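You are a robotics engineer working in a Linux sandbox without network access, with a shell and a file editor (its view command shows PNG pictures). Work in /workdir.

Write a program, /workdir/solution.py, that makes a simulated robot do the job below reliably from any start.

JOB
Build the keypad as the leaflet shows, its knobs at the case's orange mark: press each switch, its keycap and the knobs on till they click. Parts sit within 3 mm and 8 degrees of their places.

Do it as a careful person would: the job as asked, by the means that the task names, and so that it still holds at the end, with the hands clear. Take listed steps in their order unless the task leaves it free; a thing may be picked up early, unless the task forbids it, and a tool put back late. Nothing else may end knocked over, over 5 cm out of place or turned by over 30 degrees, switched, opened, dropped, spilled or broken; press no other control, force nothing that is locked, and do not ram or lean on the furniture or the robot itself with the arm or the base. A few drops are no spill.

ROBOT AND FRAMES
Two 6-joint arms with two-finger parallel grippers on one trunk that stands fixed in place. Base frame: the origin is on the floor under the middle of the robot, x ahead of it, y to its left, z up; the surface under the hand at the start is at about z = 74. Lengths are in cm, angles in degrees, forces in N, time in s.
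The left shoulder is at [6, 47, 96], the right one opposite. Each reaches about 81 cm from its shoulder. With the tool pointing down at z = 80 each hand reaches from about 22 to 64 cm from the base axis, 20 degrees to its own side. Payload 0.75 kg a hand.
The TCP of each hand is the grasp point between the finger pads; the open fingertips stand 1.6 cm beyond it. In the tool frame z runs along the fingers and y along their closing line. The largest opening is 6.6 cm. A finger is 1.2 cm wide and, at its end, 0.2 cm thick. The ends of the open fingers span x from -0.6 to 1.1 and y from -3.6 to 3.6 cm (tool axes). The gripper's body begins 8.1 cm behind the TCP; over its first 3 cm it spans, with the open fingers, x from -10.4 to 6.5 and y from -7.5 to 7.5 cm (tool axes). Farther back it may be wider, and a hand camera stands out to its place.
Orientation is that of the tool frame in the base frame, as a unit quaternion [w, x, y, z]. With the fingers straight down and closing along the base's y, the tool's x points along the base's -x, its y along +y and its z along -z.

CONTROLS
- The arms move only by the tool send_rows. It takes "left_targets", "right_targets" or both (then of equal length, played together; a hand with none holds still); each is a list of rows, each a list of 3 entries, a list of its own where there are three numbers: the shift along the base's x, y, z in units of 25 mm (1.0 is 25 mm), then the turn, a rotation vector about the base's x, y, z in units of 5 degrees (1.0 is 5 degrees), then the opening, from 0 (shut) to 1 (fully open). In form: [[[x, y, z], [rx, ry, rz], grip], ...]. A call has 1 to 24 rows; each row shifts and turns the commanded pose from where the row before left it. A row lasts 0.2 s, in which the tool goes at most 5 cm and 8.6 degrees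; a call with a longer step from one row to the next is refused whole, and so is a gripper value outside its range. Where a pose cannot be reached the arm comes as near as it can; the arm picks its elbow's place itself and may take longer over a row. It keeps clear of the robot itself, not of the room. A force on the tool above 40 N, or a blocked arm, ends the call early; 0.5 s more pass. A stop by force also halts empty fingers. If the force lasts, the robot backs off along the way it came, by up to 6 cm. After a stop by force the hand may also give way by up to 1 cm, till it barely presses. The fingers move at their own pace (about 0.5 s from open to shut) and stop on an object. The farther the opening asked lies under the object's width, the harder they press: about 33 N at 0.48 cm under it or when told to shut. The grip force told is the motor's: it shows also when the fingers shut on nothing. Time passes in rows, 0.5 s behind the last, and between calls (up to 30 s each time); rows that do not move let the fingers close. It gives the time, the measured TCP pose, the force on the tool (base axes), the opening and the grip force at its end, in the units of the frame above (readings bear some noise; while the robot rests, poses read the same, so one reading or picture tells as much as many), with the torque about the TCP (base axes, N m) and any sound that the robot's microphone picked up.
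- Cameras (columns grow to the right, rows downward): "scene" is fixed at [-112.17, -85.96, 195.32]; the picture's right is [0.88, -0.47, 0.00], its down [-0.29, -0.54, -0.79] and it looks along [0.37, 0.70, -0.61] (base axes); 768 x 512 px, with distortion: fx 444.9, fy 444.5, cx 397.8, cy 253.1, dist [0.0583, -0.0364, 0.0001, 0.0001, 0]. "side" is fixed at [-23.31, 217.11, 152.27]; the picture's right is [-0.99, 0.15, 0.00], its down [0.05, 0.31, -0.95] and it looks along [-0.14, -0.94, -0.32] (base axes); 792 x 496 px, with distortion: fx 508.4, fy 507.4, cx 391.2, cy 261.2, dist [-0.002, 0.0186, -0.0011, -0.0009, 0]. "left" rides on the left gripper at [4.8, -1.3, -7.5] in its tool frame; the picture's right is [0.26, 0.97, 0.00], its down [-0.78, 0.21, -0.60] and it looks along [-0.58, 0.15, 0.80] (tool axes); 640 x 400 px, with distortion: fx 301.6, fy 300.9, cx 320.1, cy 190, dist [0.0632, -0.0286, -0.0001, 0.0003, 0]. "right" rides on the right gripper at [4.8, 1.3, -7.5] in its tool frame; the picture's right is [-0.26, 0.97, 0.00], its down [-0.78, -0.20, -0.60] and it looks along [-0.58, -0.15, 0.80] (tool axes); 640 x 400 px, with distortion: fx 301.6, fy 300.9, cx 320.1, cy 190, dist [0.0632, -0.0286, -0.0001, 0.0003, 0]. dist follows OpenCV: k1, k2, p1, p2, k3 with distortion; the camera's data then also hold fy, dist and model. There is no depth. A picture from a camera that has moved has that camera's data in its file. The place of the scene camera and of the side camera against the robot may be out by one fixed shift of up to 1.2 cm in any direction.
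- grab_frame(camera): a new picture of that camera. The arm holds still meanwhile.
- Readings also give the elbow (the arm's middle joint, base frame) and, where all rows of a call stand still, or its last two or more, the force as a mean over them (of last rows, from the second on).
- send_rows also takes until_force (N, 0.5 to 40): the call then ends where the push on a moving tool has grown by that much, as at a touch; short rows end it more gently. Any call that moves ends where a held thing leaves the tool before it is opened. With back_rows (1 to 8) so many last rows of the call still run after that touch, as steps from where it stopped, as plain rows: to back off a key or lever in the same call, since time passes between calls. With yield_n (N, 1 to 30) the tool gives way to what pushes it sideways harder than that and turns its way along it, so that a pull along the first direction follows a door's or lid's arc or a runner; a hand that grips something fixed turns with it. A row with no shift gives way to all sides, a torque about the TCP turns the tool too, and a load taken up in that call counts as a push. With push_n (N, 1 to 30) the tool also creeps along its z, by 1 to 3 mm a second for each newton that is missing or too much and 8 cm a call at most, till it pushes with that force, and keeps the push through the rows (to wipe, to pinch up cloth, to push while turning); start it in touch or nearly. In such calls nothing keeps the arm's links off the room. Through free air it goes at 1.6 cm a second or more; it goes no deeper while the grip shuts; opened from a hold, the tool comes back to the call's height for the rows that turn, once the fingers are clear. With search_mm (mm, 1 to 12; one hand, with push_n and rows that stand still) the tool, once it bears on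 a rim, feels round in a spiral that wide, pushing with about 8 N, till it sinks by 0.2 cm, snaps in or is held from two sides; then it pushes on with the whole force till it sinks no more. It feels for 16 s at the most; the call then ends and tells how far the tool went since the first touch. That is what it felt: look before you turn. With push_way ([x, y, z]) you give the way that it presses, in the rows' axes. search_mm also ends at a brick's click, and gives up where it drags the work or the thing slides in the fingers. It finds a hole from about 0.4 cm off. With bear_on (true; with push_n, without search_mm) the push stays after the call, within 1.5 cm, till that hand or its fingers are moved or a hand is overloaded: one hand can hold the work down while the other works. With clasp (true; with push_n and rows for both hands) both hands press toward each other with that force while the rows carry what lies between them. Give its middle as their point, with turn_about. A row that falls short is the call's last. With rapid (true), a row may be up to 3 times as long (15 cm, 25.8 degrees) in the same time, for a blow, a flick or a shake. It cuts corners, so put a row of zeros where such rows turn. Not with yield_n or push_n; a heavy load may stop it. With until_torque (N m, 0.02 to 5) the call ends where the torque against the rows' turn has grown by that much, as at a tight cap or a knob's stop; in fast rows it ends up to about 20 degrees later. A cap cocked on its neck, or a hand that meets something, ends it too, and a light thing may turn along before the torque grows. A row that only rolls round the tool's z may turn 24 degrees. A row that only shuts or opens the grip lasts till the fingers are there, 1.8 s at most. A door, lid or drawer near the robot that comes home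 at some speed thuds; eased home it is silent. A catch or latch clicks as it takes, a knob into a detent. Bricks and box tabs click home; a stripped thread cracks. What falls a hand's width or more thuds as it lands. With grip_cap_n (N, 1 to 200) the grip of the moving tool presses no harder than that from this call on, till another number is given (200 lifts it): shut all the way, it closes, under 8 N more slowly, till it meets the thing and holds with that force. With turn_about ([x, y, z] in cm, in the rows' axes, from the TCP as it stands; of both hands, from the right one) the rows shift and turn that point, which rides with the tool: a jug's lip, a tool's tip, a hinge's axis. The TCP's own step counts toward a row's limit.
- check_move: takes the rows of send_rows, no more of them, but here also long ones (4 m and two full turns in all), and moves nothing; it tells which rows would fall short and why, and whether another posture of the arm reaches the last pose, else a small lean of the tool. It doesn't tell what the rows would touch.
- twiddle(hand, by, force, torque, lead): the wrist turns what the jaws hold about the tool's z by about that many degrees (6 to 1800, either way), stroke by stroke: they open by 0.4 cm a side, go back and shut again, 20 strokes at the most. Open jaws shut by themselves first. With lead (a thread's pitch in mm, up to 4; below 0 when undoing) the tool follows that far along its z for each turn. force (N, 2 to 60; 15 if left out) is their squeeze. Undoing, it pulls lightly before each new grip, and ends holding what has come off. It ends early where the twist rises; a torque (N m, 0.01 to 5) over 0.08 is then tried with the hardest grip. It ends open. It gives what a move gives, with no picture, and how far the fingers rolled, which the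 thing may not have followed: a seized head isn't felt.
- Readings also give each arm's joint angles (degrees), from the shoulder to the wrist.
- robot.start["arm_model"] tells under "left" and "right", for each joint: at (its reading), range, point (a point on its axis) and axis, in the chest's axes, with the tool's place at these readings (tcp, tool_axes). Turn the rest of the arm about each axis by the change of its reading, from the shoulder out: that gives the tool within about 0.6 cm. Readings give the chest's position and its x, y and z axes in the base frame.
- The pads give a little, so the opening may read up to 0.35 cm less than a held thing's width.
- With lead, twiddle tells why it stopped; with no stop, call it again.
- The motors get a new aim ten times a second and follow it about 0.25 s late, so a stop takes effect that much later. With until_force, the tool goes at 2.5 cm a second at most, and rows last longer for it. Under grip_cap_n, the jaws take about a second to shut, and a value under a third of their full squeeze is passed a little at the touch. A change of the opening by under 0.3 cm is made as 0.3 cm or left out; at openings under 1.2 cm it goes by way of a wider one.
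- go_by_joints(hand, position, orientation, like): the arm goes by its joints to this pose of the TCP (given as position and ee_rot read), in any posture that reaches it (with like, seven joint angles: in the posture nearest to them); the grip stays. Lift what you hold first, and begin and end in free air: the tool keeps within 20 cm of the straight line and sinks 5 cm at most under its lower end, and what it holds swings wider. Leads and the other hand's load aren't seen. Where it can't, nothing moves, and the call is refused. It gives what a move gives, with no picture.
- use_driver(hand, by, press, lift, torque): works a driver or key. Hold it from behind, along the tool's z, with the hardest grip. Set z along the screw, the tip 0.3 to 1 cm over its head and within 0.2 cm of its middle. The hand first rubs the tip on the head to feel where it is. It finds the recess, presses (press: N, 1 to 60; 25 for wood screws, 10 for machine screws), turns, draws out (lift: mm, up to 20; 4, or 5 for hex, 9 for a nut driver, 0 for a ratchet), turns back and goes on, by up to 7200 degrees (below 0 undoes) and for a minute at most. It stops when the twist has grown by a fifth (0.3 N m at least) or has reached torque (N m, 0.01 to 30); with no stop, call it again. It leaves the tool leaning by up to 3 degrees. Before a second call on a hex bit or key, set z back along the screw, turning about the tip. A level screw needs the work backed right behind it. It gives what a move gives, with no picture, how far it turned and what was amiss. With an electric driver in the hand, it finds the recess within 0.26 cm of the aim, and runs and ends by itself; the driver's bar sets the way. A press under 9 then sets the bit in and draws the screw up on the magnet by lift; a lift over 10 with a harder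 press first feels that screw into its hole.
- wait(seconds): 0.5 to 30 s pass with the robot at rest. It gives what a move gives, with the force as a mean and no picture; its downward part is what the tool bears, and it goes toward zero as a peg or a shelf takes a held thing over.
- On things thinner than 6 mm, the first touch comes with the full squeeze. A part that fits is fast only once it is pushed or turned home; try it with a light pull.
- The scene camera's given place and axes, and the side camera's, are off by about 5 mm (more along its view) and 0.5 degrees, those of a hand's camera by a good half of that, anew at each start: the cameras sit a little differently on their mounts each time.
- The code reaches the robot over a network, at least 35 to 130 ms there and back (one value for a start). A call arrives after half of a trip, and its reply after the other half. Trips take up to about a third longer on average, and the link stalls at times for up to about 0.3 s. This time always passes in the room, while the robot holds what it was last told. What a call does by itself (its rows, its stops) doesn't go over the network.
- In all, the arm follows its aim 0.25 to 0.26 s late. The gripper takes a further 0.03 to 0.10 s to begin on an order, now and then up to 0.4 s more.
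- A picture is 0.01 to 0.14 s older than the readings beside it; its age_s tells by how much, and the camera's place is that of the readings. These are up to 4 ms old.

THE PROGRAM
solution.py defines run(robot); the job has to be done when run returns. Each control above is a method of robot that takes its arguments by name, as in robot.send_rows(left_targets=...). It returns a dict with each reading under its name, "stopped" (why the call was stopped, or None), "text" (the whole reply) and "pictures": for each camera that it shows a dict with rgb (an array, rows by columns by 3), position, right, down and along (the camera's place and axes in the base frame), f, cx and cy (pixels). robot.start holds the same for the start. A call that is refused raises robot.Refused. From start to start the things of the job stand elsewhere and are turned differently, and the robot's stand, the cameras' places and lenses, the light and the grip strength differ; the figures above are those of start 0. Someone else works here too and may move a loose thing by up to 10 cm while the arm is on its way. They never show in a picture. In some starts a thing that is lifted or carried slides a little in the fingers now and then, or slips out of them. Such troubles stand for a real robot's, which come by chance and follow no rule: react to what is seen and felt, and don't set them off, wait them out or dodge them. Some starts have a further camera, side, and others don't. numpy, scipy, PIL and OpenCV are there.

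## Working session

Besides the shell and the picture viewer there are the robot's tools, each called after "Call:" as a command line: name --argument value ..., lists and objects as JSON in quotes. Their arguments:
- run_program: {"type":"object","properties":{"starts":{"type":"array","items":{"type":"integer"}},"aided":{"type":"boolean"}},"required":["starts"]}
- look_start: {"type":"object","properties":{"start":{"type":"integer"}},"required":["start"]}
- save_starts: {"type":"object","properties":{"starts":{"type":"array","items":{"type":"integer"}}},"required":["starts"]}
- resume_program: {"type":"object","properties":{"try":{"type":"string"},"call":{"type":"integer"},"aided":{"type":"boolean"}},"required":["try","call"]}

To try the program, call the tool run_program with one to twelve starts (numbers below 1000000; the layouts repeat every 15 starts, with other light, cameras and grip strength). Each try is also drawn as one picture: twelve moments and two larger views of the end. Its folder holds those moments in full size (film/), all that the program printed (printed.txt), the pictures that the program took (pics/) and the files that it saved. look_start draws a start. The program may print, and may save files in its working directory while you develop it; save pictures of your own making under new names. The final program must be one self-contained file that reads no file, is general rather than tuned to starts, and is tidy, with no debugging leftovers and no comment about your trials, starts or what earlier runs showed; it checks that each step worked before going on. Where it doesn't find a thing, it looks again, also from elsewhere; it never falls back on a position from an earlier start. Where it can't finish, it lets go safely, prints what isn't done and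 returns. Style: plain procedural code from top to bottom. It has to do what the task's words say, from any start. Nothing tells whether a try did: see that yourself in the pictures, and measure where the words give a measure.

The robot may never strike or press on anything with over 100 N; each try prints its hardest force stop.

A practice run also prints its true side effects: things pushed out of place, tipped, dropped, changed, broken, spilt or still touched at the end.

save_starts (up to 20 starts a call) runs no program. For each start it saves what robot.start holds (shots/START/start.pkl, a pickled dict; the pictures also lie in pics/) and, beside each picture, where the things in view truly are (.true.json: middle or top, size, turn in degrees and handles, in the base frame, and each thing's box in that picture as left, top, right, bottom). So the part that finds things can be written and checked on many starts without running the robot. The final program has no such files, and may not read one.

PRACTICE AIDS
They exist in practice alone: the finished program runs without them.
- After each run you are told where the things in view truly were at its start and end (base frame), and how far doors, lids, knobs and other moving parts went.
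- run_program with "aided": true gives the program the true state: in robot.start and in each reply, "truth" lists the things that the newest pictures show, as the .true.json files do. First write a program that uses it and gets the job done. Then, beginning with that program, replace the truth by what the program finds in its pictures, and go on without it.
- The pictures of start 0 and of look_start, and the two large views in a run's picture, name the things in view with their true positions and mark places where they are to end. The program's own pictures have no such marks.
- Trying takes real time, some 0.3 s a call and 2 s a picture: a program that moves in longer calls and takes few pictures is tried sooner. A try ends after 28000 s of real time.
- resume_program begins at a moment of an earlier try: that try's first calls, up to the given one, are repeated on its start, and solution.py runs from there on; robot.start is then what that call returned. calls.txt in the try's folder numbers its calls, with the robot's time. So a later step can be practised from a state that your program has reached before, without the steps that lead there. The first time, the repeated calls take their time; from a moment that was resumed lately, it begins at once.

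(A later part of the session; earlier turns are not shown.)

View /workdir/v/a.png

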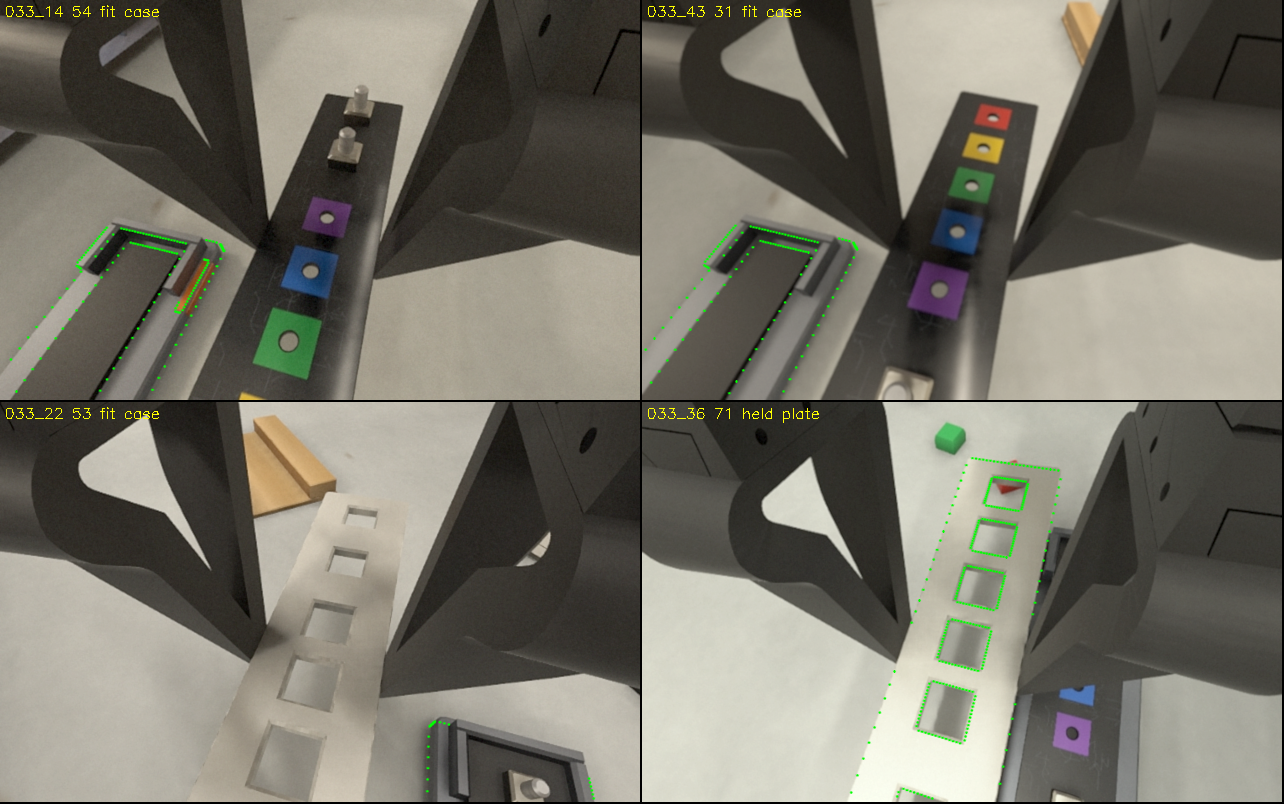

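```bash
cd /workdir && wc -l p?.py dev.py && cat p1.py p2.py
```

```text
  305 p1.py
  232 p2.py
  119 p3.py
  201 p4.py
  127 p5.py
  282 p6.py
   25 dev.py
 1291 total
"""Builds the five-key pad: board, plate, switches, keycaps and knobs, in the leaflet's order.

Lengths are in cm. Poses are 4 x 4 matrices in the base frame. The pose of a hand is that of the
middle of its fingertips, with the axes of the tool frame.
"""
import itertools
import re

import cv2
import numpy as np
from numpy import degrees, radians
from numpy.linalg import inv, norm
from scipy.optimize import least_squares
from scipy.spatial.transform import Rotation

# ---------------------------------------------------------------- the robot

SIDE = {"left": -1, "right": 1}
UPPER_ARM, FOREARM, WRIST_TO_TCP, ELBOW_KINK = 30.59, 30.0, 19.97, 11.22
TCP_TO_TIP = np.array([0.5, 0.0, 1.58])
WIDEST = 6.6
TABLE, TRAVEL_HEIGHT = 74.0, 86.0
# How far each joint's aim lies beyond its reading (degrees) while the hand sinks or rises slowly.
SINKING_LEAD = np.array([0, -0.35, -0.3, 0, -0.35, 0])
RISING_LEAD = np.array([0, -2.3, -0.3, 0, 0.1, 0])
SLIDING_LEAD = np.array([0, -2.7, 0, 0, 0, 0])
STIFFNESS = np.array([120, 135, 370, 60, 60, 60])    # N m per radian

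ROBOT = {}    # the robot and its latest readings
THINGS = {}   # for each thing: its kind, its colour, its pose and whether it is built in
HANDS = {}    # for each hand: its commanded pose, its opening and its calibration


class Trouble(Exception):
    """A step did not work."""


# ---------------------------------------------------------------- geometry

def frame(position=(0, 0, 0), turn=(0, 0, 0)):
    pose = np.eye(4)
    pose[:3, :3] = cv2.Rodrigues(np.array(turn, float))[0]
    pose[:3, 3] = position
    return pose


def level(position, yaw):
    return frame(position, [0, 0, radians(yaw)])


def raised(pose, height):
    pose = pose.copy()
    pose[..., 2, 3] += height
    return pose


def pointing_down(position, yaw, lean=0.0):
    """A hand's pose: its camera looks toward yaw, and its fingers lean that way."""
    return level(position, yaw) @ frame(turn=[0, np.pi - radians(lean), 0])


def apply(pose, points):
    return np.asarray(points, float) @ pose[:3, :3].T + pose[:3, 3]


def turn_of(pose):
    return Rotation.from_matrix(pose[:3, :3]).as_rotvec()


def yaw_of(pose):
    return degrees(np.arctan2(pose[1, 0], pose[0, 0]))


def tilt_of(pose):
    return degrees(np.arccos(np.clip(pose[2, 2], -1, 1)))


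def between(start, end, share):
    pose = frame(turn=share * turn_of(end @ inv(start))) @ start
    pose[:3, 3] = start[:3, 3] + share * (end[:3, 3] - start[:3, 3])
    return pose


def eased(count):
    """The shares of a way that starts and ends softly."""
    speeds = np.minimum(np.minimum(np.arange(count), np.arange(count)[::-1]) + 0.7, 3)
    return np.cumsum(speeds) / speeds.sum()


# ---------------------------------------------------------------- kinematics
# Joints: waist, shoulder (from upright), elbow (from straight), forearm roll, wrist bend, hand roll.

def shoulder(hand):
    return np.array([6.0, -47.0 * SIDE[hand], 96.0])


def bearing(hand, point):
    x, y = (point - shoulder(hand))[:2]
    return degrees(np.arctan2(y, x))


def chain(hand, joints):
    """The hand's pose at these joint angles, and its Jacobian."""
    pose, points, axes = frame(shoulder(hand)), [], []
    for angle, axis, length in zip(joints, (2, 1, 1, 2, 1, 2), (0, UPPER_ARM, FOREARM, 0, 0, WRIST_TO_TCP)):
        points.append(pose[:3, 3])
        axes.append(pose[:3, axis])
        pose = pose @ frame(turn=np.eye(3)[axis] * angle)
        pose[:3, 3] += length * pose[:3, 2]
    pose = pose @ frame(TCP_TO_TIP)
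    return pose, np.hstack([np.cross(axes, pose[:3, 3] - points), axes]).T


def forward(hand, joints):
    return chain(hand, joints)[0]


def wrist_of(pose):
    return pose[..., :3, 3] - pose[..., :3, :3] @ (TCP_TO_TIP + [0, 0, WRIST_TO_TCP])


def inverse(hand, pose):
    """The joint angles for one pose or an array of them. Out of reach the elbow comes out straight."""
    x, y, z = np.moveaxis(wrist_of(pose) - shoulder(hand), -1, 0)
    square = x * x + y * y + z * z
    elbow = np.arccos(np.clip((square - UPPER_ARM ** 2 - FOREARM ** 2) / (2 * UPPER_ARM * FOREARM), -1, 1))
    waist = np.arctan2(y, x)
    upper = np.arctan2(np.hypot(x, y), z) - np.arctan2(FOREARM * np.sin(elbow), UPPER_ARM + FOREARM * np.cos(elbow))
    pitch = upper + elbow
    along = np.stack([np.cos(waist) * np.sin(pitch), np.sin(waist) * np.sin(pitch), np.cos(pitch)], -1)
    across = np.stack([-np.sin(waist), np.cos(waist), 0 * waist], -1)
    rest = np.stack([np.cross(across, along), across, along], -2) @ pose[..., :3, :3]
    return np.stack([waist, upper, elbow, np.arctan2(rest[..., 1, 2], rest[..., 0, 2]),
                     np.arccos(np.clip(rest[..., 2, 2], -1, 1)), np.arctan2(rest[..., 2, 1], -rest[..., 2, 0])], -1)


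def true_pose(hand, joints):
    """Where the hand truly is when its joints read so."""
    state = HANDS[hand]
    return frame(state["base"]) @ forward(hand, joints + state["offsets"]) @ frame(state["shift"])


def joints_for(hand, pose):
    """What the joints read when the hand truly is at this pose."""
    state = HANDS[hand]
    return inverse(hand, frame(-state["base"]) @ pose @ frame(-state["shift"])) - state["offsets"]


def leeway(hand, pose):
    """How many degrees the arm keeps from its nearest limit at these poses; below zero it can't go there."""
    joints = degrees(joints_for(hand, pose))
    _, upper, elbow, forearm, bend, roll = np.moveaxis(joints, -1, 0)
    elbow = elbow + min(0.0, degrees(HANDS[hand]["offsets"][2]))
    nearest = np.min([pose[..., 0, :] @ [x, y, -11, 1] for x, y in ((-11.5, 0), (6, 0), (0, 7.5), (0, -7.5))], 0)
    return np.min([79 - upper, (elbow - 22) / 2, (135 - elbow) / 2, (110 - abs(forearm)) / 2, (bend - 18) / 1.5,
                   (118 - bend) * 2, (171 - abs(roll)) * 2, (nearest - 20) * 3], 0)


def hover(pose):
    """A pose over this one, from which the camera sees where the fingertips will be."""
    over = raised(pose, 5)
    over[..., :2, 3] += 5 * (np.maximum(-pose[..., 2, 0], 0) / pose[..., 2, 2] ** 2)[..., None] * pose[..., :2, 0]
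    return over


def above(pose):
    return raised(pose, np.maximum(TRAVEL_HEIGHT - pose[..., 2, 3], 3))


def strain(hand, pose):
    """What it costs to come down to these poses: nothing far from the arm's limits, and endlessly much beyond them."""
    margin = np.min([leeway(hand, stop) for stop in (above(hover(pose)), raised(pose, 6), raised(pose, -1))], 0)
    return np.where(margin > 0, 6 * np.exp(-np.maximum(margin, 0) / 2.5), np.inf)


# ---------------------------------------------------------------- moving

def receive(reply):
    ROBOT["reply"] = reply
    ROBOT["sounds"] += re.findall("snap|click|pop", reply.get("heard") or "")


def reading(hand, name):
    return ROBOT["reply"][f"{hand}_{name}"]


def read_pose(hand):
    w, x, y, z = reading(hand, "ee_rot")
    return frame(reading(hand, "position"), Rotation.from_quat([x, y, z, w]).as_rotvec()) @ frame(TCP_TO_TIP)


def read_joints(hand):
    """The joint angles, sharpened by the reading of the tool's pose."""
    told, side = reading(hand, "joint angles"), SIDE[hand]
    joints = radians([side * told[0], told[1] + ELBOW_KINK, told[3] - ELBOW_KINK,
                      side * told[4], told[5], side * told[6]])
    pose, jacobian = chain(hand, joints)
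    read = read_pose(hand)
    miss = np.r_[read[:3, 3] - pose[:3, 3], turn_of(read @ inv(pose))]
    weighted = jacobian.T / np.repeat([0.007, radians(0.06)], 3) ** 2
    return joints + np.linalg.solve(weighted @ jacobian + np.eye(6) / radians(0.035) ** 2, weighted @ miss)


def hand_pose(hand):
    return true_pose(hand, read_joints(hand))


def play(hand, aims, **options):
    """Sends one row for each commanded pose. The robot takes steps in hundredths of a cm and a degree."""
    state, ROBOT["hand"] = HANDS[hand], hand
    for first in range(0, len(aims), 24):
        rows = []
        for aim in aims[first:first + 24]:
            old, new = state["aim"] @ frame(-TCP_TO_TIP), aim @ frame(-TCP_TO_TIP)
            shift, turn = np.round([(new - old)[:3, 3], degrees(turn_of(new @ inv(old)))], 2)
            rows.append([(shift / 2.5).tolist(), (turn / 5).tolist(), state["opening"] / WIDEST])
            state["aim"] = frame(old[:3, 3] + shift, radians(turn)) @ frame(-old[:3, 3]) @ state["aim"]
        receive(ROBOT["robot"].send_rows(**{hand + "_targets": rows}, **options))
        if ROBOT["reply"]["stopped"]:
            state["aim"] = read_pose(hand)
            raise Trouble(f"the {hand} hand was stopped")


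def aim_for(hand, pose):
    """The commanded pose that brings a sinking hand to this true pose."""
    if leeway(hand, pose) < -2:
        raise Trouble(f"the {hand} hand can't reach that far")
    return forward(hand, joints_for(hand, pose) + radians(SINKING_LEAD))


def take_command(hand):
    """Commands the pose where the hand is, so that the commanded pose is known exactly."""
    aim = raised(read_pose(hand), 1)
    x, y, z, w = Rotation.from_matrix(aim[:3, :3]).as_quat()
    receive(ROBOT["robot"].go_by_joints(hand=hand, position=apply(aim, -TCP_TO_TIP).tolist(),
                                        orientation=[w, x, y, z], like=list(reading(hand, "joint angles"))))
    HANDS[hand]["aim"] = aim


def glide(hand, pose, speed=4.0):
    """Moves along a straight line."""
    start, end = HANDS[hand]["aim"], aim_for(hand, pose)
    length = max(norm(end[:3, 3] - start[:3, 3]), 15 * norm(turn_of(end @ inv(start))))
    play(hand, [between(start, end, share) for share in eased(int(3 + 5 * length / speed))])


def joint_path(hand, joints, count):
    start = inverse(hand, HANDS[hand]["aim"])
    return [forward(hand, start + share * (joints - start)) for share in eased(count)]


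def travel(hand, pose):
    """A long way through free air; neither the hand nor its load dips below the way's lower end."""
    state, end = HANDS[hand], inverse(hand, aim_for(hand, pose))
    outline = np.concatenate([np.zeros((1, 3))] + state["load"])
    for count in itertools.count(4, 2):
        aims = [state["aim"]] + joint_path(hand, end, count)
        lows = [apply(aim, outline)[:, 2].min() for aim in aims]
        aims = [raised(aim, max(0, min(lows[0], lows[-1]) - low)) for aim, low in zip(aims, lows)]
        if all(norm((b - a)[:3, 3]) < 3.5 and norm(turn_of(b @ inv(a))) < radians(8.4) for a, b in zip(aims, aims[1:])):
            return play(hand, aims[1:])


def rise(hand, height=TRAVEL_HEIGHT):
    """Goes straight up. The shoulder's friction is taken up first, or the hand would swing instead."""
    joints = read_joints(hand)
    way = height - hand_pose(hand)[2, 3] - 2
    if way > 0:
        aims = joint_path(hand, joints + radians(RISING_LEAD), 3)
        play(hand, aims + [raised(aims[-1], way * share ** 1.5) for share in eased(int(4 + way))])


def steer(hand, miss):
    """One step of a descent. The joints stick and slip, so a sideways miss is made up only by half."""
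    start, shift = HANDS[hand]["aim"], np.r_[0.5 * miss[:2], min(miss[2], 0)]
    play(hand, [frame(shift * share) @ start for share in eased(3)])


def descend(hand, pose, point, tolerance):
    """Comes down in even steps, till a point that rides with the hand is where this pose puts it.
    If it ends too far off, the hand goes up and tries again."""
    goal = apply(pose, point)
    for attempt in range(4):
        glide(hand, raised(pose, 3.6))
        for gap in (2.7, 1.8, 0.9, 0.03):
            steer(hand, goal + [0, 0, gap] - apply(hand_pose(hand), point))
        miss = goal - apply(hand_pose(hand), point)
        note("descend", hand, attempt, miss=miss)
        if norm(miss[:2]) < tolerance * (1 + attempt / 3) and abs(miss[2]) < 0.25:
            return
        rise(hand)
    raise Trouble(f"the {hand} hand can't get down to its place")


def push(hand, joints, force, count=5):
    """Bears down with about this force (N) on what the hand touches at these joint angles."""
    torques = -force * chain(hand, joints)[1][2] / 100
    play(hand, joint_path(hand, joints + radians(SINKING_LEAD) + torques / STIFFNESS, count))


def set_fingers(hand, opening, **options):
    HANDS[hand]["opening"] = float(np.clip(opening, 0, WIDEST))
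    play(hand, [HANDS[hand]["aim"]] * 2, **options)


# ---------------------------------------------------------------- shapes
# A solid is a convex set of corners. A contour is (tone, solid, others): the solid's silhouette,
# richer in that tone inside than outside, as far as it lies clear of the other solids.

COLOURS = ("red", "yellow", "green", "blue", "purple")
TONES = {"red": (1.2, -0.6, -0.6), "yellow": (0.6, 0.4, -1.0), "green": (-1.3, 1.8, -0.5), "blue": (-1.2, -0.2, 1.4),
         "purple": (0.5, -2.0, 1.5), "brass": (1.0, 0.3, -1.3), "orange": (1.2, -0.2, -1.0),
         "light": (0.5, 0.5, 0.8), "dark": (-0.6, -0.6, -0.6)}


def block(x_range, y_range, z_range):
    return np.array(list(itertools.product(x_range, y_range, z_range)), float)


def box(half_x, half_y, z_range, x=0.0):
    return block((x - half_x, x + half_x), (-half_y, half_y), z_range)


def drum(radius, z_range, x=0.0):
    angles = np.arange(24) * np.pi / 12
    return np.array([[x + radius * np.cos(a), radius * np.sin(a), z] for a in angles for z in z_range])


def union(tone, solids, others=()):
    return [(tone, solid, [s for s in solids if s is not solid] + list(others)) for solid in solids]


def fingers(opening):
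    finger = np.array([[-0.5, 0, 0], [0.5, 0, 0], [0.5, 0.13, 0], [-3.85, 0.95, -9], [-3.85, 5, -9], [1.61, 3.05, -6]])
    return [(finger + [0, opening / 2 - 0.026, 0]) * [1, side, 1] for side in (1, -1)]


# Every thing has its origin under its middle; the keypad's parts have their x toward the knobs.
KEY_X = {colour: -7.4 + 2.2 * i for i, colour in enumerate(COLOURS)}
SHAFT_X = (4.4, 7.4)
REST_TOP, HOLDER_TOP = 75.8, 74.9
PAD_TOP, BOARD_THICK, PLATE_THICK = 1.5, 0.2, 0.5
BOARD_TOP = PAD_TOP + BOARD_THICK

SLAB = box(9.95, 3.05, (0.1, 1.1))
WALLS = [wall * [end, 1, 1] for end in (1, -1) for wall in (
    block((9.03, 9.53), (-2.53, 2.53), (1.1, 2.2)), block((6.6, 9.53), (2.03, 2.53), (1.1, 2.2)),
    block((6.6, 9.53), (-2.53, -2.03), (1.1, 2.2)))]
POCKET = box(9.03, 2.03, [2.1])
MARK = block((5.94, 8.79), (-3.02, -2.65), [1.15])
SQUARES = [box(0.76, 0.76, [BOARD_THICK], x) for x in KEY_X.values()]
SHAFTS = [drum(0.3, (0.74, 1.66), x) for x in SHAFT_X]
HOLES = [box(0.76, 0.76, [PLATE_THICK], x) for x in KEY_X.values()] + [box(0.7, 0.7, [PLATE_THICK], x) for x in SHAFT_X]
HOUSING = np.r_[box(0.765, 0.765, (0.54, 0.86)), box(0.69, 0.69, [1.2])]
STEM = box(0.275, 0.275, (1.4, 1.62))
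SOLIDS = {"case": [SLAB] + WALLS, "board": [box(9, 2, (0, BOARD_THICK))] + SHAFTS, "plate": [box(9, 2, (0, PLATE_THICK))],
          "switch": [HOUSING, STEM, box(0.69, 0.69, (0, 0.5))], "knob": [drum(0.975, (0.06, 1.54))],
          "cap": [np.r_[box(0.85, 0.85, (0.03, 0.75)), box(0.77, 0.77, [1.1])]]}
CONTOURS = {
    "case": union("dark", SOLIDS["case"]) + [("dark", box(8.62, 1.5, (1.15, PAD_TOP)), WALLS), 
                                             ("dark", POCKET, [box(6.8, 3, [2.1])]), ("orange", MARK, WALLS)],
    "board": [("dark", SOLIDS["board"][0], SHAFTS)] + [(c, square, SHAFTS) for c, square in zip(COLOURS, SQUARES)],
    "plate": [("light", SOLIDS["plate"][0], [])] + [("dark", hole, []) for hole in HOLES],
    "switch": [(None, HOUSING, [STEM]), ("light", STEM, [])],
    "cap": [(None, SOLIDS["cap"][0], [])], "knob": [("brass", SOLIDS["knob"][0], [])]}


def contours_of(thing, pose=np.eye(4), around=()):
    """A thing's contours at a pose, as far as they lie clear of these solids."""
    return [(tone or thing["colour"], apply(pose, solid), [apply(pose, own) for own in others] + list(around))
            for tone, solid, others in CONTOURS[thing["kind"]]]


# ---------------------------------------------------------------- pictures

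def project(view, points):
    """The pixels of points that are given in the camera's frame."""
    lens = view["lens"]
    k1, k2, p1, p2, k3 = lens["dist"]
    x, y = (points[:, :2] / np.maximum(points[:, 2:], 0.5)).T
    square = np.minimum(x * x + y * y, 2.0)
    gain = 1 + square * (k1 + square * (k2 + square * k3))
    return np.c_[lens["f"] * (x * gain + 2 * p1 * x * y + p2 * (square + 2 * x * x)) + lens["cx"],
                 lens["fy"] * (y * gain + p1 * (square + 2 * y * y) + 2 * p2 * x * y) + lens["cy"]]


def rays(view, pixels):
    lens = view["lens"]
    matrix = np.array([[lens["f"], 0, lens["cx"]], [0, lens["fy"], lens["cy"]], [0, 0, 1]])
    flat = cv2.undistortPoints(np.array(pixels, float).reshape(-1, 1, 2), matrix, np.array(lens["dist"], float))[:, 0]
    return np.c_[flat, np.ones(len(flat))]


def eye_of(view):
    return true_pose(view["hand"], view["joints"]) @ HANDS[view["hand"]]["camera"]


def hull_of(pixels):
    return cv2.convexHull(pixels.astype(np.float32), returnPoints=False)[:, 0]


def blank_out(view, pose, solids):
    """Marks what these solids hide in a view. Their pose is given in the camera's frame."""
    for solid in solids:
        pixels = project(view, apply(pose, solid))
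        hull = np.round(pixels[hull_of(pixels)]).astype(np.int32)
        cv2.fillConvexPoly(view["clear"], hull, 0)
        cv2.polylines(view["clear"], [hull], True, 0, 6)


def view_from(hand, picture):
    """A picture with the table as its white, with the fingers marked, and with where it was taken."""
    rgb = picture["rgb"]
    view = {"hand": hand, "joints": read_joints(hand), "lens": picture, "clear": np.zeros(rgb.shape[:2], np.uint8)}
    view["clear"][3:-3, 3:-3] = 1
    blank_out(view, inv(HANDS[hand]["camera"]), fingers(reading(hand, "gripper_width")))
    seen = rgb[view["clear"] > 0][::7]
    white = np.median(seen[seen.min(1) >= 0.6 * np.percentile(seen.min(1), 85)], 0)
    view["image"] = (rgb / np.maximum(white, 1)).astype(np.float32)
    return view


def look(hand):
    receive(ROBOT["robot"].wait(seconds=0.5))
    return view_from(hand, ROBOT["robot"].grab_frame(camera=hand)["pictures"][hand])


def sample(image, pixels, how=cv2.INTER_LINEAR):
    return cv2.remap(image, pixels.astype(np.float32), None, how)


def is_clear(view, pixels):
    return sample(view["clear"], pixels[None], cv2.INTER_NEAREST)[0] > 0


# ---------------------------------------------------------------- fitting shapes to pictures

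def sides_of(view, pose, solid):
    """The sides of a solid's silhouette: their ends, their first pixels and their outward normals."""
    pixels = project(view, apply(pose, solid))
    first = hull_of(pixels)
    last = np.roll(first, -1)
    normals = (pixels[last] - pixels[first]) @ [[0, -1], [1, 0]]
    return solid[first], solid[last], pixels[first], normals / (norm(normals, axis=1, keepdims=True) + 1e-9)


def contour_points(view, pose, contours):
    """Visible points along the contours, each with its normal in the picture and its tone."""
    found = []
    for tone, solid, others in contours:
        starts, ends, _, normals = sides_of(view, pose, solid)
        lengths = norm(ends - starts, axis=1)
        counts = np.round(lengths / (0.09 + 0.02 * lengths)).astype(int)
        side = np.repeat(np.arange(len(counts)), counts)
        shares = np.concatenate([(np.arange(count) + 1) / (count + 1) for count in counts])
        points = starts[side] + shares[:, None] * (ends - starts)[side]
        pixels = project(view, apply(pose, points))
        visible = is_clear(view, pixels) & (apply(pose, points)[:, 2] > 3)
        for other in others:
            _, _, corners, outward = sides_of(view, pose, other)
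            visible &= (pixels @ outward.T - (corners * outward).sum(1)).max(1) > 2
        found.append(np.c_[points, normals[side], np.tile(TONES[tone], (len(side), 1))][visible])
    return np.split(np.concatenate(found), [3, 5], axis=1)


def edge_profiles(views, contours, pose, offsets):
    """For each contour point: how sharply its tone falls at these offsets (pixels) along its normal,
    and how far the point moves along it with each of the pose's six freedoms."""
    falls, slopes = [np.zeros((0, len(offsets)))], [np.zeros((0, 6))]
    for view in views:
        seen = inv(eye_of(view)) @ pose
        points, normals, tones = contour_points(view, seen, contours)
        if not len(points):
            continue
        pixels = project(view, apply(seen, points))
        moved = [project(view, apply(seen @ frame(step[:3], step[3:]), points)) for step in 1e-4 * np.eye(6)]
        slopes.append(((moved - pixels) * normals).sum(2).T / 1e-4)
        wider = np.arange(offsets[0] - 1, offsets[-1] + 1.1, 0.5)
        line = pixels[:, None] + wider[:, None] * normals[:, None]
        rgb = sum(sample(view["image"], line + (normals[:, None, ::-1] * [-k, k])) for k in (-1, 0, 1)) / 3
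        tone = np.einsum("nkc,nc->nk", rgb, tones)
        falls.append(tone[:, :-4] - tone[:, 4:])
    return np.concatenate(falls), np.concatenate(slopes)


def search(views, contours, pose, spans):
    """The best pose on a grid round this one, and its score. Spans: three shifts (cm), three turns (degrees)."""
    spans = np.r_[spans[:3], radians(spans[3:])]
    offsets = np.arange(-30, 30.1, 0.5)
    falls, slopes = edge_profiles(views, contours, pose, offsets)
    if len(falls) < 8:
        return pose, 0.0
    counts = np.minimum(np.ceil(spans * np.percentile(abs(slopes), 90, axis=0) / 1.2), 12).astype(int)
    grid = np.stack(np.meshgrid(*[np.linspace(-s, s, 2 * n + 1) for s, n in zip(spans, counts)]), -1).reshape(-1, 6)
    merit, score = np.tanh(np.maximum(falls - 0.03, 0) / 0.25), -0.04 * len(falls) * norm(grid[:, :3], axis=1)
    for row, slope in zip(merit, slopes):
        score += row.take(np.round(2 * (grid @ slope - offsets[0])).astype(int), mode="clip")
    best = grid[score.argmax()]
    return pose @ frame(best[:3], best[3:]), score.max() / len(merit)


def refine(views, contours, pose, expected, doubt):
    """Draws a pose onto the nearest edges, held toward the expected one as far as the doubt (cm, degrees) is small.
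    Gives the pose and, for each visible contour point, whether it lies on an edge."""
    firmness = np.diag(np.r_[doubt[:3], radians(doubt[3:])] ** -2.0)
    offsets = np.arange(-4, 4.1, 0.5)
    for reach in (2.5, 1.5, 1.2):
        falls, slopes = edge_profiles(views, contours, pose, offsets)
        before, here, after = falls[:, :-2], falls[:, 1:-1], falls[:, 2:]
        peaks = here * (here >= before) * (here > after) * (here > 0.05)
        places = offsets[1:-1] + 0.25 * (before - after) / np.minimum(before - 2 * here + after, -1e-6)
        chosen = np.arange(len(peaks)), (peaks * np.exp(-0.5 * (offsets[1:-1] / reach) ** 2)).argmax(1)
        strength, misses = np.tanh(peaks[chosen] / 0.2), np.clip(places[chosen], -4, 4)
        away, step = inv(expected) @ pose, np.zeros(6)
        for _ in range(4):
            weighted = slopes.T * strength / (1 + (2 * (misses - slopes @ step) / reach) ** 2) / 1.5 ** 2
            step = np.linalg.solve(weighted @ slopes + firmness,
                                   weighted @ misses - firmness @ np.r_[away[:3, 3], turn_of(away)])
        pose = pose @ frame(step[:3], step[3:])
    return pose, (strength > 0.3) & (abs(misses - slopes @ step) < 1.5)


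def fit_camera(hand, picture):
    """Finds how the camera sits against the fingers, from their silhouette."""
    told = frame(picture["position"])
    told[:3, :3] = Rotation.from_matrix(np.transpose([picture[k] for k in ("right", "down", "along")])).as_matrix()
    HANDS[hand]["camera"] = inv(read_pose(hand)) @ told
    view = view_from(hand, picture)
    view["clear"][3:-3, 3:-3] = 1
    contours, expected = union("dark", fingers(reading(hand, "gripper_width"))), hand_pose(hand)
    pose, _ = search([view], contours, expected, [0.6, 0.6, 0.6, 0, 0, 0])
    for _ in range(2):
        pose, support = refine([view], contours, pose, expected, [0.3, 0.3, 0.3, 0.5, 0.5, 0.5])
    HANDS[hand]["camera"] = HANDS[hand]["mount"] = inv(pose) @ eye_of(view)
    return support.mean()
```

```bash
cd /workdir && cat p3.py p4.py
```

```text
# ---------------------------------------------------------------- coloured spots and calibration

HUES = {"red": (2, 9), "yellow": (50, 14.5), "green": (132, 22), "blue": (222, 16), "purple": (272, 20)}
SPOT_HEIGHTS = {"cap": 74.55, "knob": 74.8, "switch": 75.68, "square": 75.98}
BENCH = np.array([[22, -48], [68, 54]])


def on_plane(origins, directions, height):
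    return origins + directions * ((height - origins[..., 2]) / directions[..., 2])[..., None]


def spots_in(view):
    """The coloured blobs of a part's size that a view shows whole."""
    image = cv2.GaussianBlur(view["image"], (0, 0), 1)
    hue, saturation, value = np.moveaxis(cv2.cvtColor(image, cv2.COLOR_RGB2HSV), 2, 0)
    eye, spots = eye_of(view), []
    for colour, (middle, width) in HUES.items():
        mask = (abs((hue - middle + 180) % 360 - 180) < width) & (saturation > 0.27) & (saturation * value > 0.13)
        for outline in cv2.findContours(mask.astype(np.uint8), cv2.RETR_EXTERNAL, cv2.CHAIN_APPROX_NONE)[0]:
            hull = cv2.convexHull(outline)
            moments = cv2.moments(hull)
            if moments["m00"] < 60 or not is_clear(view, outline[:, 0]).all():
                continue
            pixel = np.array([moments["m10"], moments["m01"]]) / moments["m00"]
            ray = rays(view, pixel)[0]
            ray /= norm(ray)
            way = eye[:3, :3] @ ray
            distance = (eye[2, 3] - TABLE - 1.2) / max(-way[2], 0.01)
            size = np.sqrt(moments["m00"] * ray[2] ** 3) * distance / view["lens"]["f"]
            if way[2] > -0.5 or not 1.15 < size < 2.8 or cv2.contourArea(outline) < 0.8 * moments["m00"]:
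                continue
            rim, around = (sample(image, pixel + k * (outline - pixel))[:, 0] for k in (0.75, 1.3))
            spots.append({"view": view, "ray": ray, "colour": colour, "distance": distance, "size": size,
                          "hue": np.percentile(cv2.cvtColor(rim[None], cv2.COLOR_RGB2HSV)[..., 0], 30),
                          "around": np.percentile(around.mean(1), 40), "pixel": pixel})
    return spots


def sight_lines(spots):
    eyes = {id(spot["view"]): spot["view"] for spot in spots}
    eyes = {key: eye_of(view) for key, view in eyes.items()}
    eyes = np.array([eyes[id(spot["view"])] for spot in spots])
    return eyes[:, :3, 3], np.einsum("nij,nj->ni", eyes[:, :3, :3], [spot["ray"] for spot in spots])


def kind_of(spots):
    """Switches stand on their dark holder; brass is redder than the yellow cap."""
    hue, around = np.median([[spot["hue"], spot["around"]] for spot in spots], 0)
    return "switch" if around < 0.52 else "knob" if spots[0]["colour"] == "yellow" and hue < 43 else "cap"


def board_among(landmarks):
    """The landmarks that lie in a row as the board's squares do, and the board's pose."""
    best, best_pose = [], None
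    for first, last in itertools.permutations(landmarks, 2):
        way = last["position"] - first["position"]
        apart = KEY_X[last["colour"]] - KEY_X[first["colour"]]
        if apart > 0 and abs(norm(way[:2]) - apart) < 0.5:
            pose = level([*first["position"][:2], REST_TOP], degrees(np.arctan2(way[1], way[0])))
            pose = pose @ frame([-KEY_X[first["colour"]], 0, 0])
            row = [mark for mark in landmarks
                   if norm(apply(inv(pose), mark["position"])[:2] - [KEY_X[mark["colour"]], 0]) < 0.5]
            if len(row) > max(len(best), 2):
                best, best_pose = row, pose
    return best, best_pose


def landmarks_from(spots, radius):
    """Groups the spots that different views show of the same thing on the bench."""
    if not spots:
        return []
    origins, ways = sight_lines(spots)
    places = on_plane(origins, ways, np.array([SPOT_HEIGHTS[kind_of([spot])] for spot in spots]))[:, :2]
    colours, distances = (np.array([spot[key] for spot in spots]) for key in ("colour", "distance"))
    apart = norm(places[:, None] - places, axis=2) + 99 * (colours[:, None] != colours)
    free, landmarks = np.all((places > BENCH[0]) & (places < BENCH[1]), 1), []
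    while free.any():
        seed = (free * (np.maximum(radius - apart, 0) @ free)).argmax()
        near = [i for i in np.argsort(-apart[seed]) if free[i] and apart[seed, i] < radius]
        members = list({id(spots[i]["view"]): i for i in near}.values())
        free[members] = False
        group = [spots[i] for i in members]
        kind = kind_of(group)
        hits = on_plane(origins[members], ways[members], SPOT_HEIGHTS[kind])
        position = np.average(hits, 0, (ways[members, 2] / distances[members]) ** 2)
        landmarks.append({"kind": kind, "colour": str(colours[seed]), "position": position, "spots": group})
    for mark in board_among(landmarks)[0]:
        mark["kind"], mark["position"][2] = "square", SPOT_HEIGHTS["square"]
    return landmarks


def calibrate(spots):
    """Finds the joints' reading errors and the cameras' lean that make all views agree on the landmarks."""
    doubt = np.tile(np.r_[radians([0.5, 0.5, 0.5, 2, 2, 1.5, 0.2, 0.2, 0.2]), 0.2, 0.1, 0.1, 0.7, 0.7, 0.3], 2)

    def adopt(values):
        for state, own in zip(HANDS.values(), np.split(values * doubt, 2)):
            state.update(offsets=own[:6], camera=frame(turn=own[6:9]) @ state["mount"], shift=own[9:12], base=own[12:])

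    def misses(values, used, owners, heights):
        adopt(values[:30])
        origins, ways = sight_lines(used)
        toward = np.c_[values[30:].reshape(-1, 2), heights][owners] - origins
        angles = (toward / norm(toward, axis=1, keepdims=True) - ways) / 0.004
        return np.r_[(angles / (1 + (angles ** 2).sum(1, keepdims=True)) ** 0.3).ravel(), values[:30]]

    values = np.zeros(30)
    for radius in (3.0, 1.5, 0.8):
        landmarks = [mark for mark in landmarks_from(spots, radius) if len(mark["spots"]) > 1]
        if len(landmarks) < 3:
            raise Trouble("too few parts are in sight")
        used = [spot for mark in landmarks for spot in mark["spots"]]
        owners = [i for i, mark in enumerate(landmarks) for _ in mark["spots"]]
        positions = np.array([mark["position"] for mark in landmarks])
        values = least_squares(misses, np.r_[values[:30], positions[:, :2].ravel()], ftol=1e-3, max_nfev=25,
                               args=(used, owners, positions[:, 2])).x
        adopt(values[:30])


# ---------------------------------------------------------------- finding things

SMALL = ("switch", "cap", "knob")
# Where the right hand looks over the bench from: x, y, z, yaw and lean. The left hand mirrors it.
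OVERVIEWS = ((42, -26, 97, -90, -25), (48, -26, 97, -45, -25), (37, -20, 95, 15, -12), (42, -18, 92, 90, -10),
             (42, -10, 97, 135, -25), (48, -10, 97, 180, -25), (48, -36, 95, 175, -25))
# Closer views for the calibration: yaw against the arm, lean and distance.
CLOSE_VIEWS = ((140, -5, 9), (100, -15, 11), (50, 0, 8), (0, 15, 8), (-10, -20, 11), (-60, -5, 8), (-140, -20, 9))


def fit_thing(views, thing, reach=1.0):
    """Corrects a thing's pose if the views show it within reach (cm) of where it is expected."""
    contours, kind = keypad_contours() if thing["kind"] == "case" else contours_of(thing), thing["kind"]
    turn = {"knob": 0.01, "cap": 15, "switch": 15}.get(kind, 3)
    pose, _ = max((search(views, contours, thing["pose"] @ level([0, 0, 0], yaw), [reach, reach, 0, 0, 0, turn])
                   for yaw in ((0, 30, -30) if turn == 15 else (0,))), key=lambda found: found[1])
    pose, _ = search(views, contours, pose, [0.2, 0.2, 0, 0, 0, turn / 3])
    loose = [0.01] * 3 if kind in SMALL else [0.15, 0.3, 0.3]
    pose, support = refine(views, contours, pose, level(pose[:3, 3], yaw_of(pose)), [1, 1, *loose, turn])
    found = len(support) > 35 and support.mean() > 0.72
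    note("fit", thing["name"], found, n=len(support), sup=support.mean() if len(support) else 0, moved=(pose - thing["pose"])[:3, 3], yaw=yaw_of(inv(thing["pose"]) @ pose), show=(views[-1], contours, pose))
    if found:
        thing["pose"] = pose
    return found


def built_solids(thing):
    return [apply(thing["seat"], solid) for solid in SOLIDS[thing["kind"]]] if thing["built"] else []


def keypad_contours():
    """The contours of the case with what is built in so far."""
    board, plate = built_solids(THINGS["board"]), built_solids(THINGS["plate"])
    if not board:
        return CONTOURS["case"]
    parts = [thing for thing in THINGS.values() if thing["built"] and thing["kind"] in SMALL]
    on_top = board[1:] + [solid for part in parts for solid in built_solids(part)[:2]]
    contours = union("dark", SOLIDS["case"], on_top + board[:1] + plate)
    if not plate:
        return contours + [(tone, solid + [0, 0, PAD_TOP], on_top + WALLS) for tone, solid, _ in CONTOURS["board"]]
    top = BOARD_TOP + PLATE_THICK
    contours += [("light", plate[0], on_top + WALLS), ("light", box(9, 2, [top]), on_top + [box(7, 3, [top])])]
    contours += [("dark", hole + [0, 0, BOARD_TOP], on_top) for hole in HOLES]
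    for part in parts:
        around = [solid for other in parts if other is not part for solid in built_solids(other)[:2]] + board[1:]
        contours += contours_of(part, part["seat"], around)
    return contours


def mosaic(views, height):
    """The bench from straight above, as it looks at this height, and the place of each pixel."""
    places = np.stack(np.meshgrid(*[np.arange(*ends, 0.25) for ends in BENCH.T], [height], indexing="ij"), -1)[:, :, 0]
    total, weights = np.full(places.shape, 1e-12), 1e-12
    for view in views:
        eye = eye_of(view)
        seen = apply(inv(eye), places)
        pixels, distance = project(view, seen.reshape(-1, 3)).reshape(*seen.shape[:2], 2), norm(seen, axis=2)
        weight = sample(view["clear"], pixels, cv2.INTER_NEAREST) * (seen[..., 2] > 0.6 * distance)
        weight = (weight * (eye[2, 3] - height) ** 6 / distance ** 8)[..., None]
        total, weights = total + weight * sample(view["image"], pixels), weights + weight
    return total / weights, places


def gap_to(solid, points):
    """How far points lie outside a solid's footprint."""
    low, high = solid.min(0)[:2], solid.max(0)[:2]
    return norm(np.maximum(np.maximum(low - points[..., :2], points[..., :2] - high), 0), axis=-1)


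def gap_from(thing, points):
    return gap_to(SOLIDS[thing["kind"]][0], apply(inv(thing["pose"]), points))


def loose_things():
    return [thing for thing in THINGS.values() if thing["pose"] is not None and not thing["built"]]


def room_at(points, but=None):
    """How far points are from the nearest thing on the bench."""
    return np.min([gap_from(thing, points) for thing in loose_things() if thing is not but]
                  + [np.full(points.shape[:-1], 99.0)], 0)


def find_large(views, thing):
    """Finds the case, the board or the plate by its outline in the mosaic."""
    kind = thing["kind"]
    height = TABLE if kind == "case" else REST_TOP
    image, places = mosaic(views, height + SOLIDS[kind][0][:, 2].max())
    image = np.minimum(image[..., 2], 1.4) if kind == "plate" else -np.clip(image.mean(2), 0.5, 0.85)
    free, candidates = room_at(places, thing) > 1.5, []
    patch = np.stack(np.meshgrid(*[np.arange(-11, 11.1, 0.25)] * 2, [0], indexing="ij"), -1)[:, :, 0]
    for yaw in range(0, 180, 3):
        points = apply(level([0, 0, 0], -yaw), patch)
        gap = gap_to(SOLIDS[kind][0], points)
        inside = (gap == 0) & (gap_to(box(8.1, 0.75, [0]), points) > 0 if kind == "plate" else True)
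        outside = (gap < 1) & ~inside
        score = free * cv2.filter2D(image, -1, inside / inside.sum() - outside / outside.sum())
        candidates.append((score.max(), level([*places.reshape(-1, 3)[score.argmax(), :2], height], yaw)))
    pose = max(candidates, key=lambda candidate: candidate[0])[1]
    views = best_views(views, pose)
    # The mark, the squares and the holes tell one end from the other.
    telling = CONTOURS[kind][-1:] if kind == "case" else CONTOURS[kind][1:]
    ends = [search(views, CONTOURS[kind], pose @ level([0, 0, 0], yaw), [1, 1, 0, 0, 0, 3])[0] for yaw in (0, 180)]
    scores = [search(views, telling, end, [0.1, 0.1, 0, 0, 0, 0])[1] for end in ends]
    note("ends", kind, scores=scores, top=max(c[0] for c in candidates))
    trial = dict(thing, pose=ends[np.argmax(scores)])
    if max(scores) > min(scores) + 0.1 and fit_thing(views, trial):
        thing["pose"] = trial["pose"]


def sight_of(view, points):
    """How well a view shows these points."""
    seen = apply(inv(eye_of(view)), points)
    distances = norm(seen, axis=1)
    return (is_clear(view, project(view, seen)) * (seen[:, 2] > 0.6 * distances) / distances).mean()


def best_views(views, pose):
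    """The views that show a long thing at this pose best."""
    return sorted(views, key=lambda view: -sight_of(view, apply(pose, [[x, 0, 1] for x in range(-9, 10, 2)])))[:4]


def find_small(landmarks, thing):
    """Finds a switch, a cap or a knob among the landmarks that no other thing accounts for."""
    for mark in landmarks:
        if (mark["kind"], mark["colour"]) == (thing["kind"], thing["colour"]) and room_at(mark["position"], thing) > 0.3:
            trial = dict(thing, pose=level([*mark["position"][:2], HOLDER_TOP if thing["kind"] == "switch" else TABLE], 0))
            views = [spot["view"] for spot in sorted(mark["spots"], key=lambda spot: spot["distance"])[:3]]
            if fit_thing(views, trial, 0.4):
                thing["pose"] = trial["pose"]
                return


def find_missing(views):
    landmarks = landmarks_from([spot for view in views for spot in spots_in(view)], 0.8)
    for thing in sorted(THINGS.values(), key=lambda thing: ("switch", "cap", "knob", "board", "plate", "case").index(thing["kind"])):
        if thing["pose"] is not None:
            continue
        if thing["kind"] in SMALL:
            find_small(landmarks, thing)
        elif thing["kind"] == "board":
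            thing["pose"] = board_among(landmarks)[1]
        else:
            find_large(views, thing)


def viewpoint(hand, point, yaw, lean, distance):
    """A pose from which the hand's camera sees a point between the open fingers."""
    return pointing_down(point, bearing(hand, point) + yaw, lean) @ frame(distance * np.array([0.3, 0.1 * SIDE[hand], -0.95]))


def park(hand):
    home = pointing_down([32, -44 * SIDE[hand], 92], 0)
    if norm((hand_pose(hand) - home)[:3, 3]) > 6:
        rise(hand)
        travel(hand, home)


def take_turn(hand):
    """Clears the bench of the other hand, and brings this one up to travel."""
    park("left" if hand == "right" else "right")
    rise(hand)


def overview(hand):
    take_turn(hand)
    for x, y, z, yaw, lean in OVERVIEWS:
        travel(hand, pointing_down([x, y * SIDE[hand], z], yaw * SIDE[hand], lean))
        yield look(hand)


def look_round():
    """Finds all loose things anew."""
    views = [view for hand in SIDE for view in overview(hand)]
    for thing in loose_things():
        if thing["kind"] != "case" or not fit_thing(best_views(views, thing["pose"]), thing):
            thing["pose"] = None
    find_missing(views)
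    note("found", [name for name, thing in THINGS.items() if thing["pose"] is None])


def survey():
    """Looks over the bench with both hands, calibrates them, and gives the views."""
    views = []
    for hand in ("left", "right"):
        own = list(overview(hand))
        landmarks = landmarks_from([spot for view in own for spot in spots_in(view)], 3.0)
        points = [mark["position"] for mark in landmarks]
        for yaw, lean, distance in CLOSE_VIEWS:
            for index, point in enumerate(points):
                pose = viewpoint(hand, np.r_[point[:2], REST_TOP + 1], yaw * SIDE[hand], lean, distance)
                if leeway(hand, pose) > 3:
                    points.append(points.pop(index))
                    travel(hand, pose)
                    own.append(look(hand))
                    break
        views += own
    calibrate([spot for view in views for spot in spots_in(view)])
    return views
```

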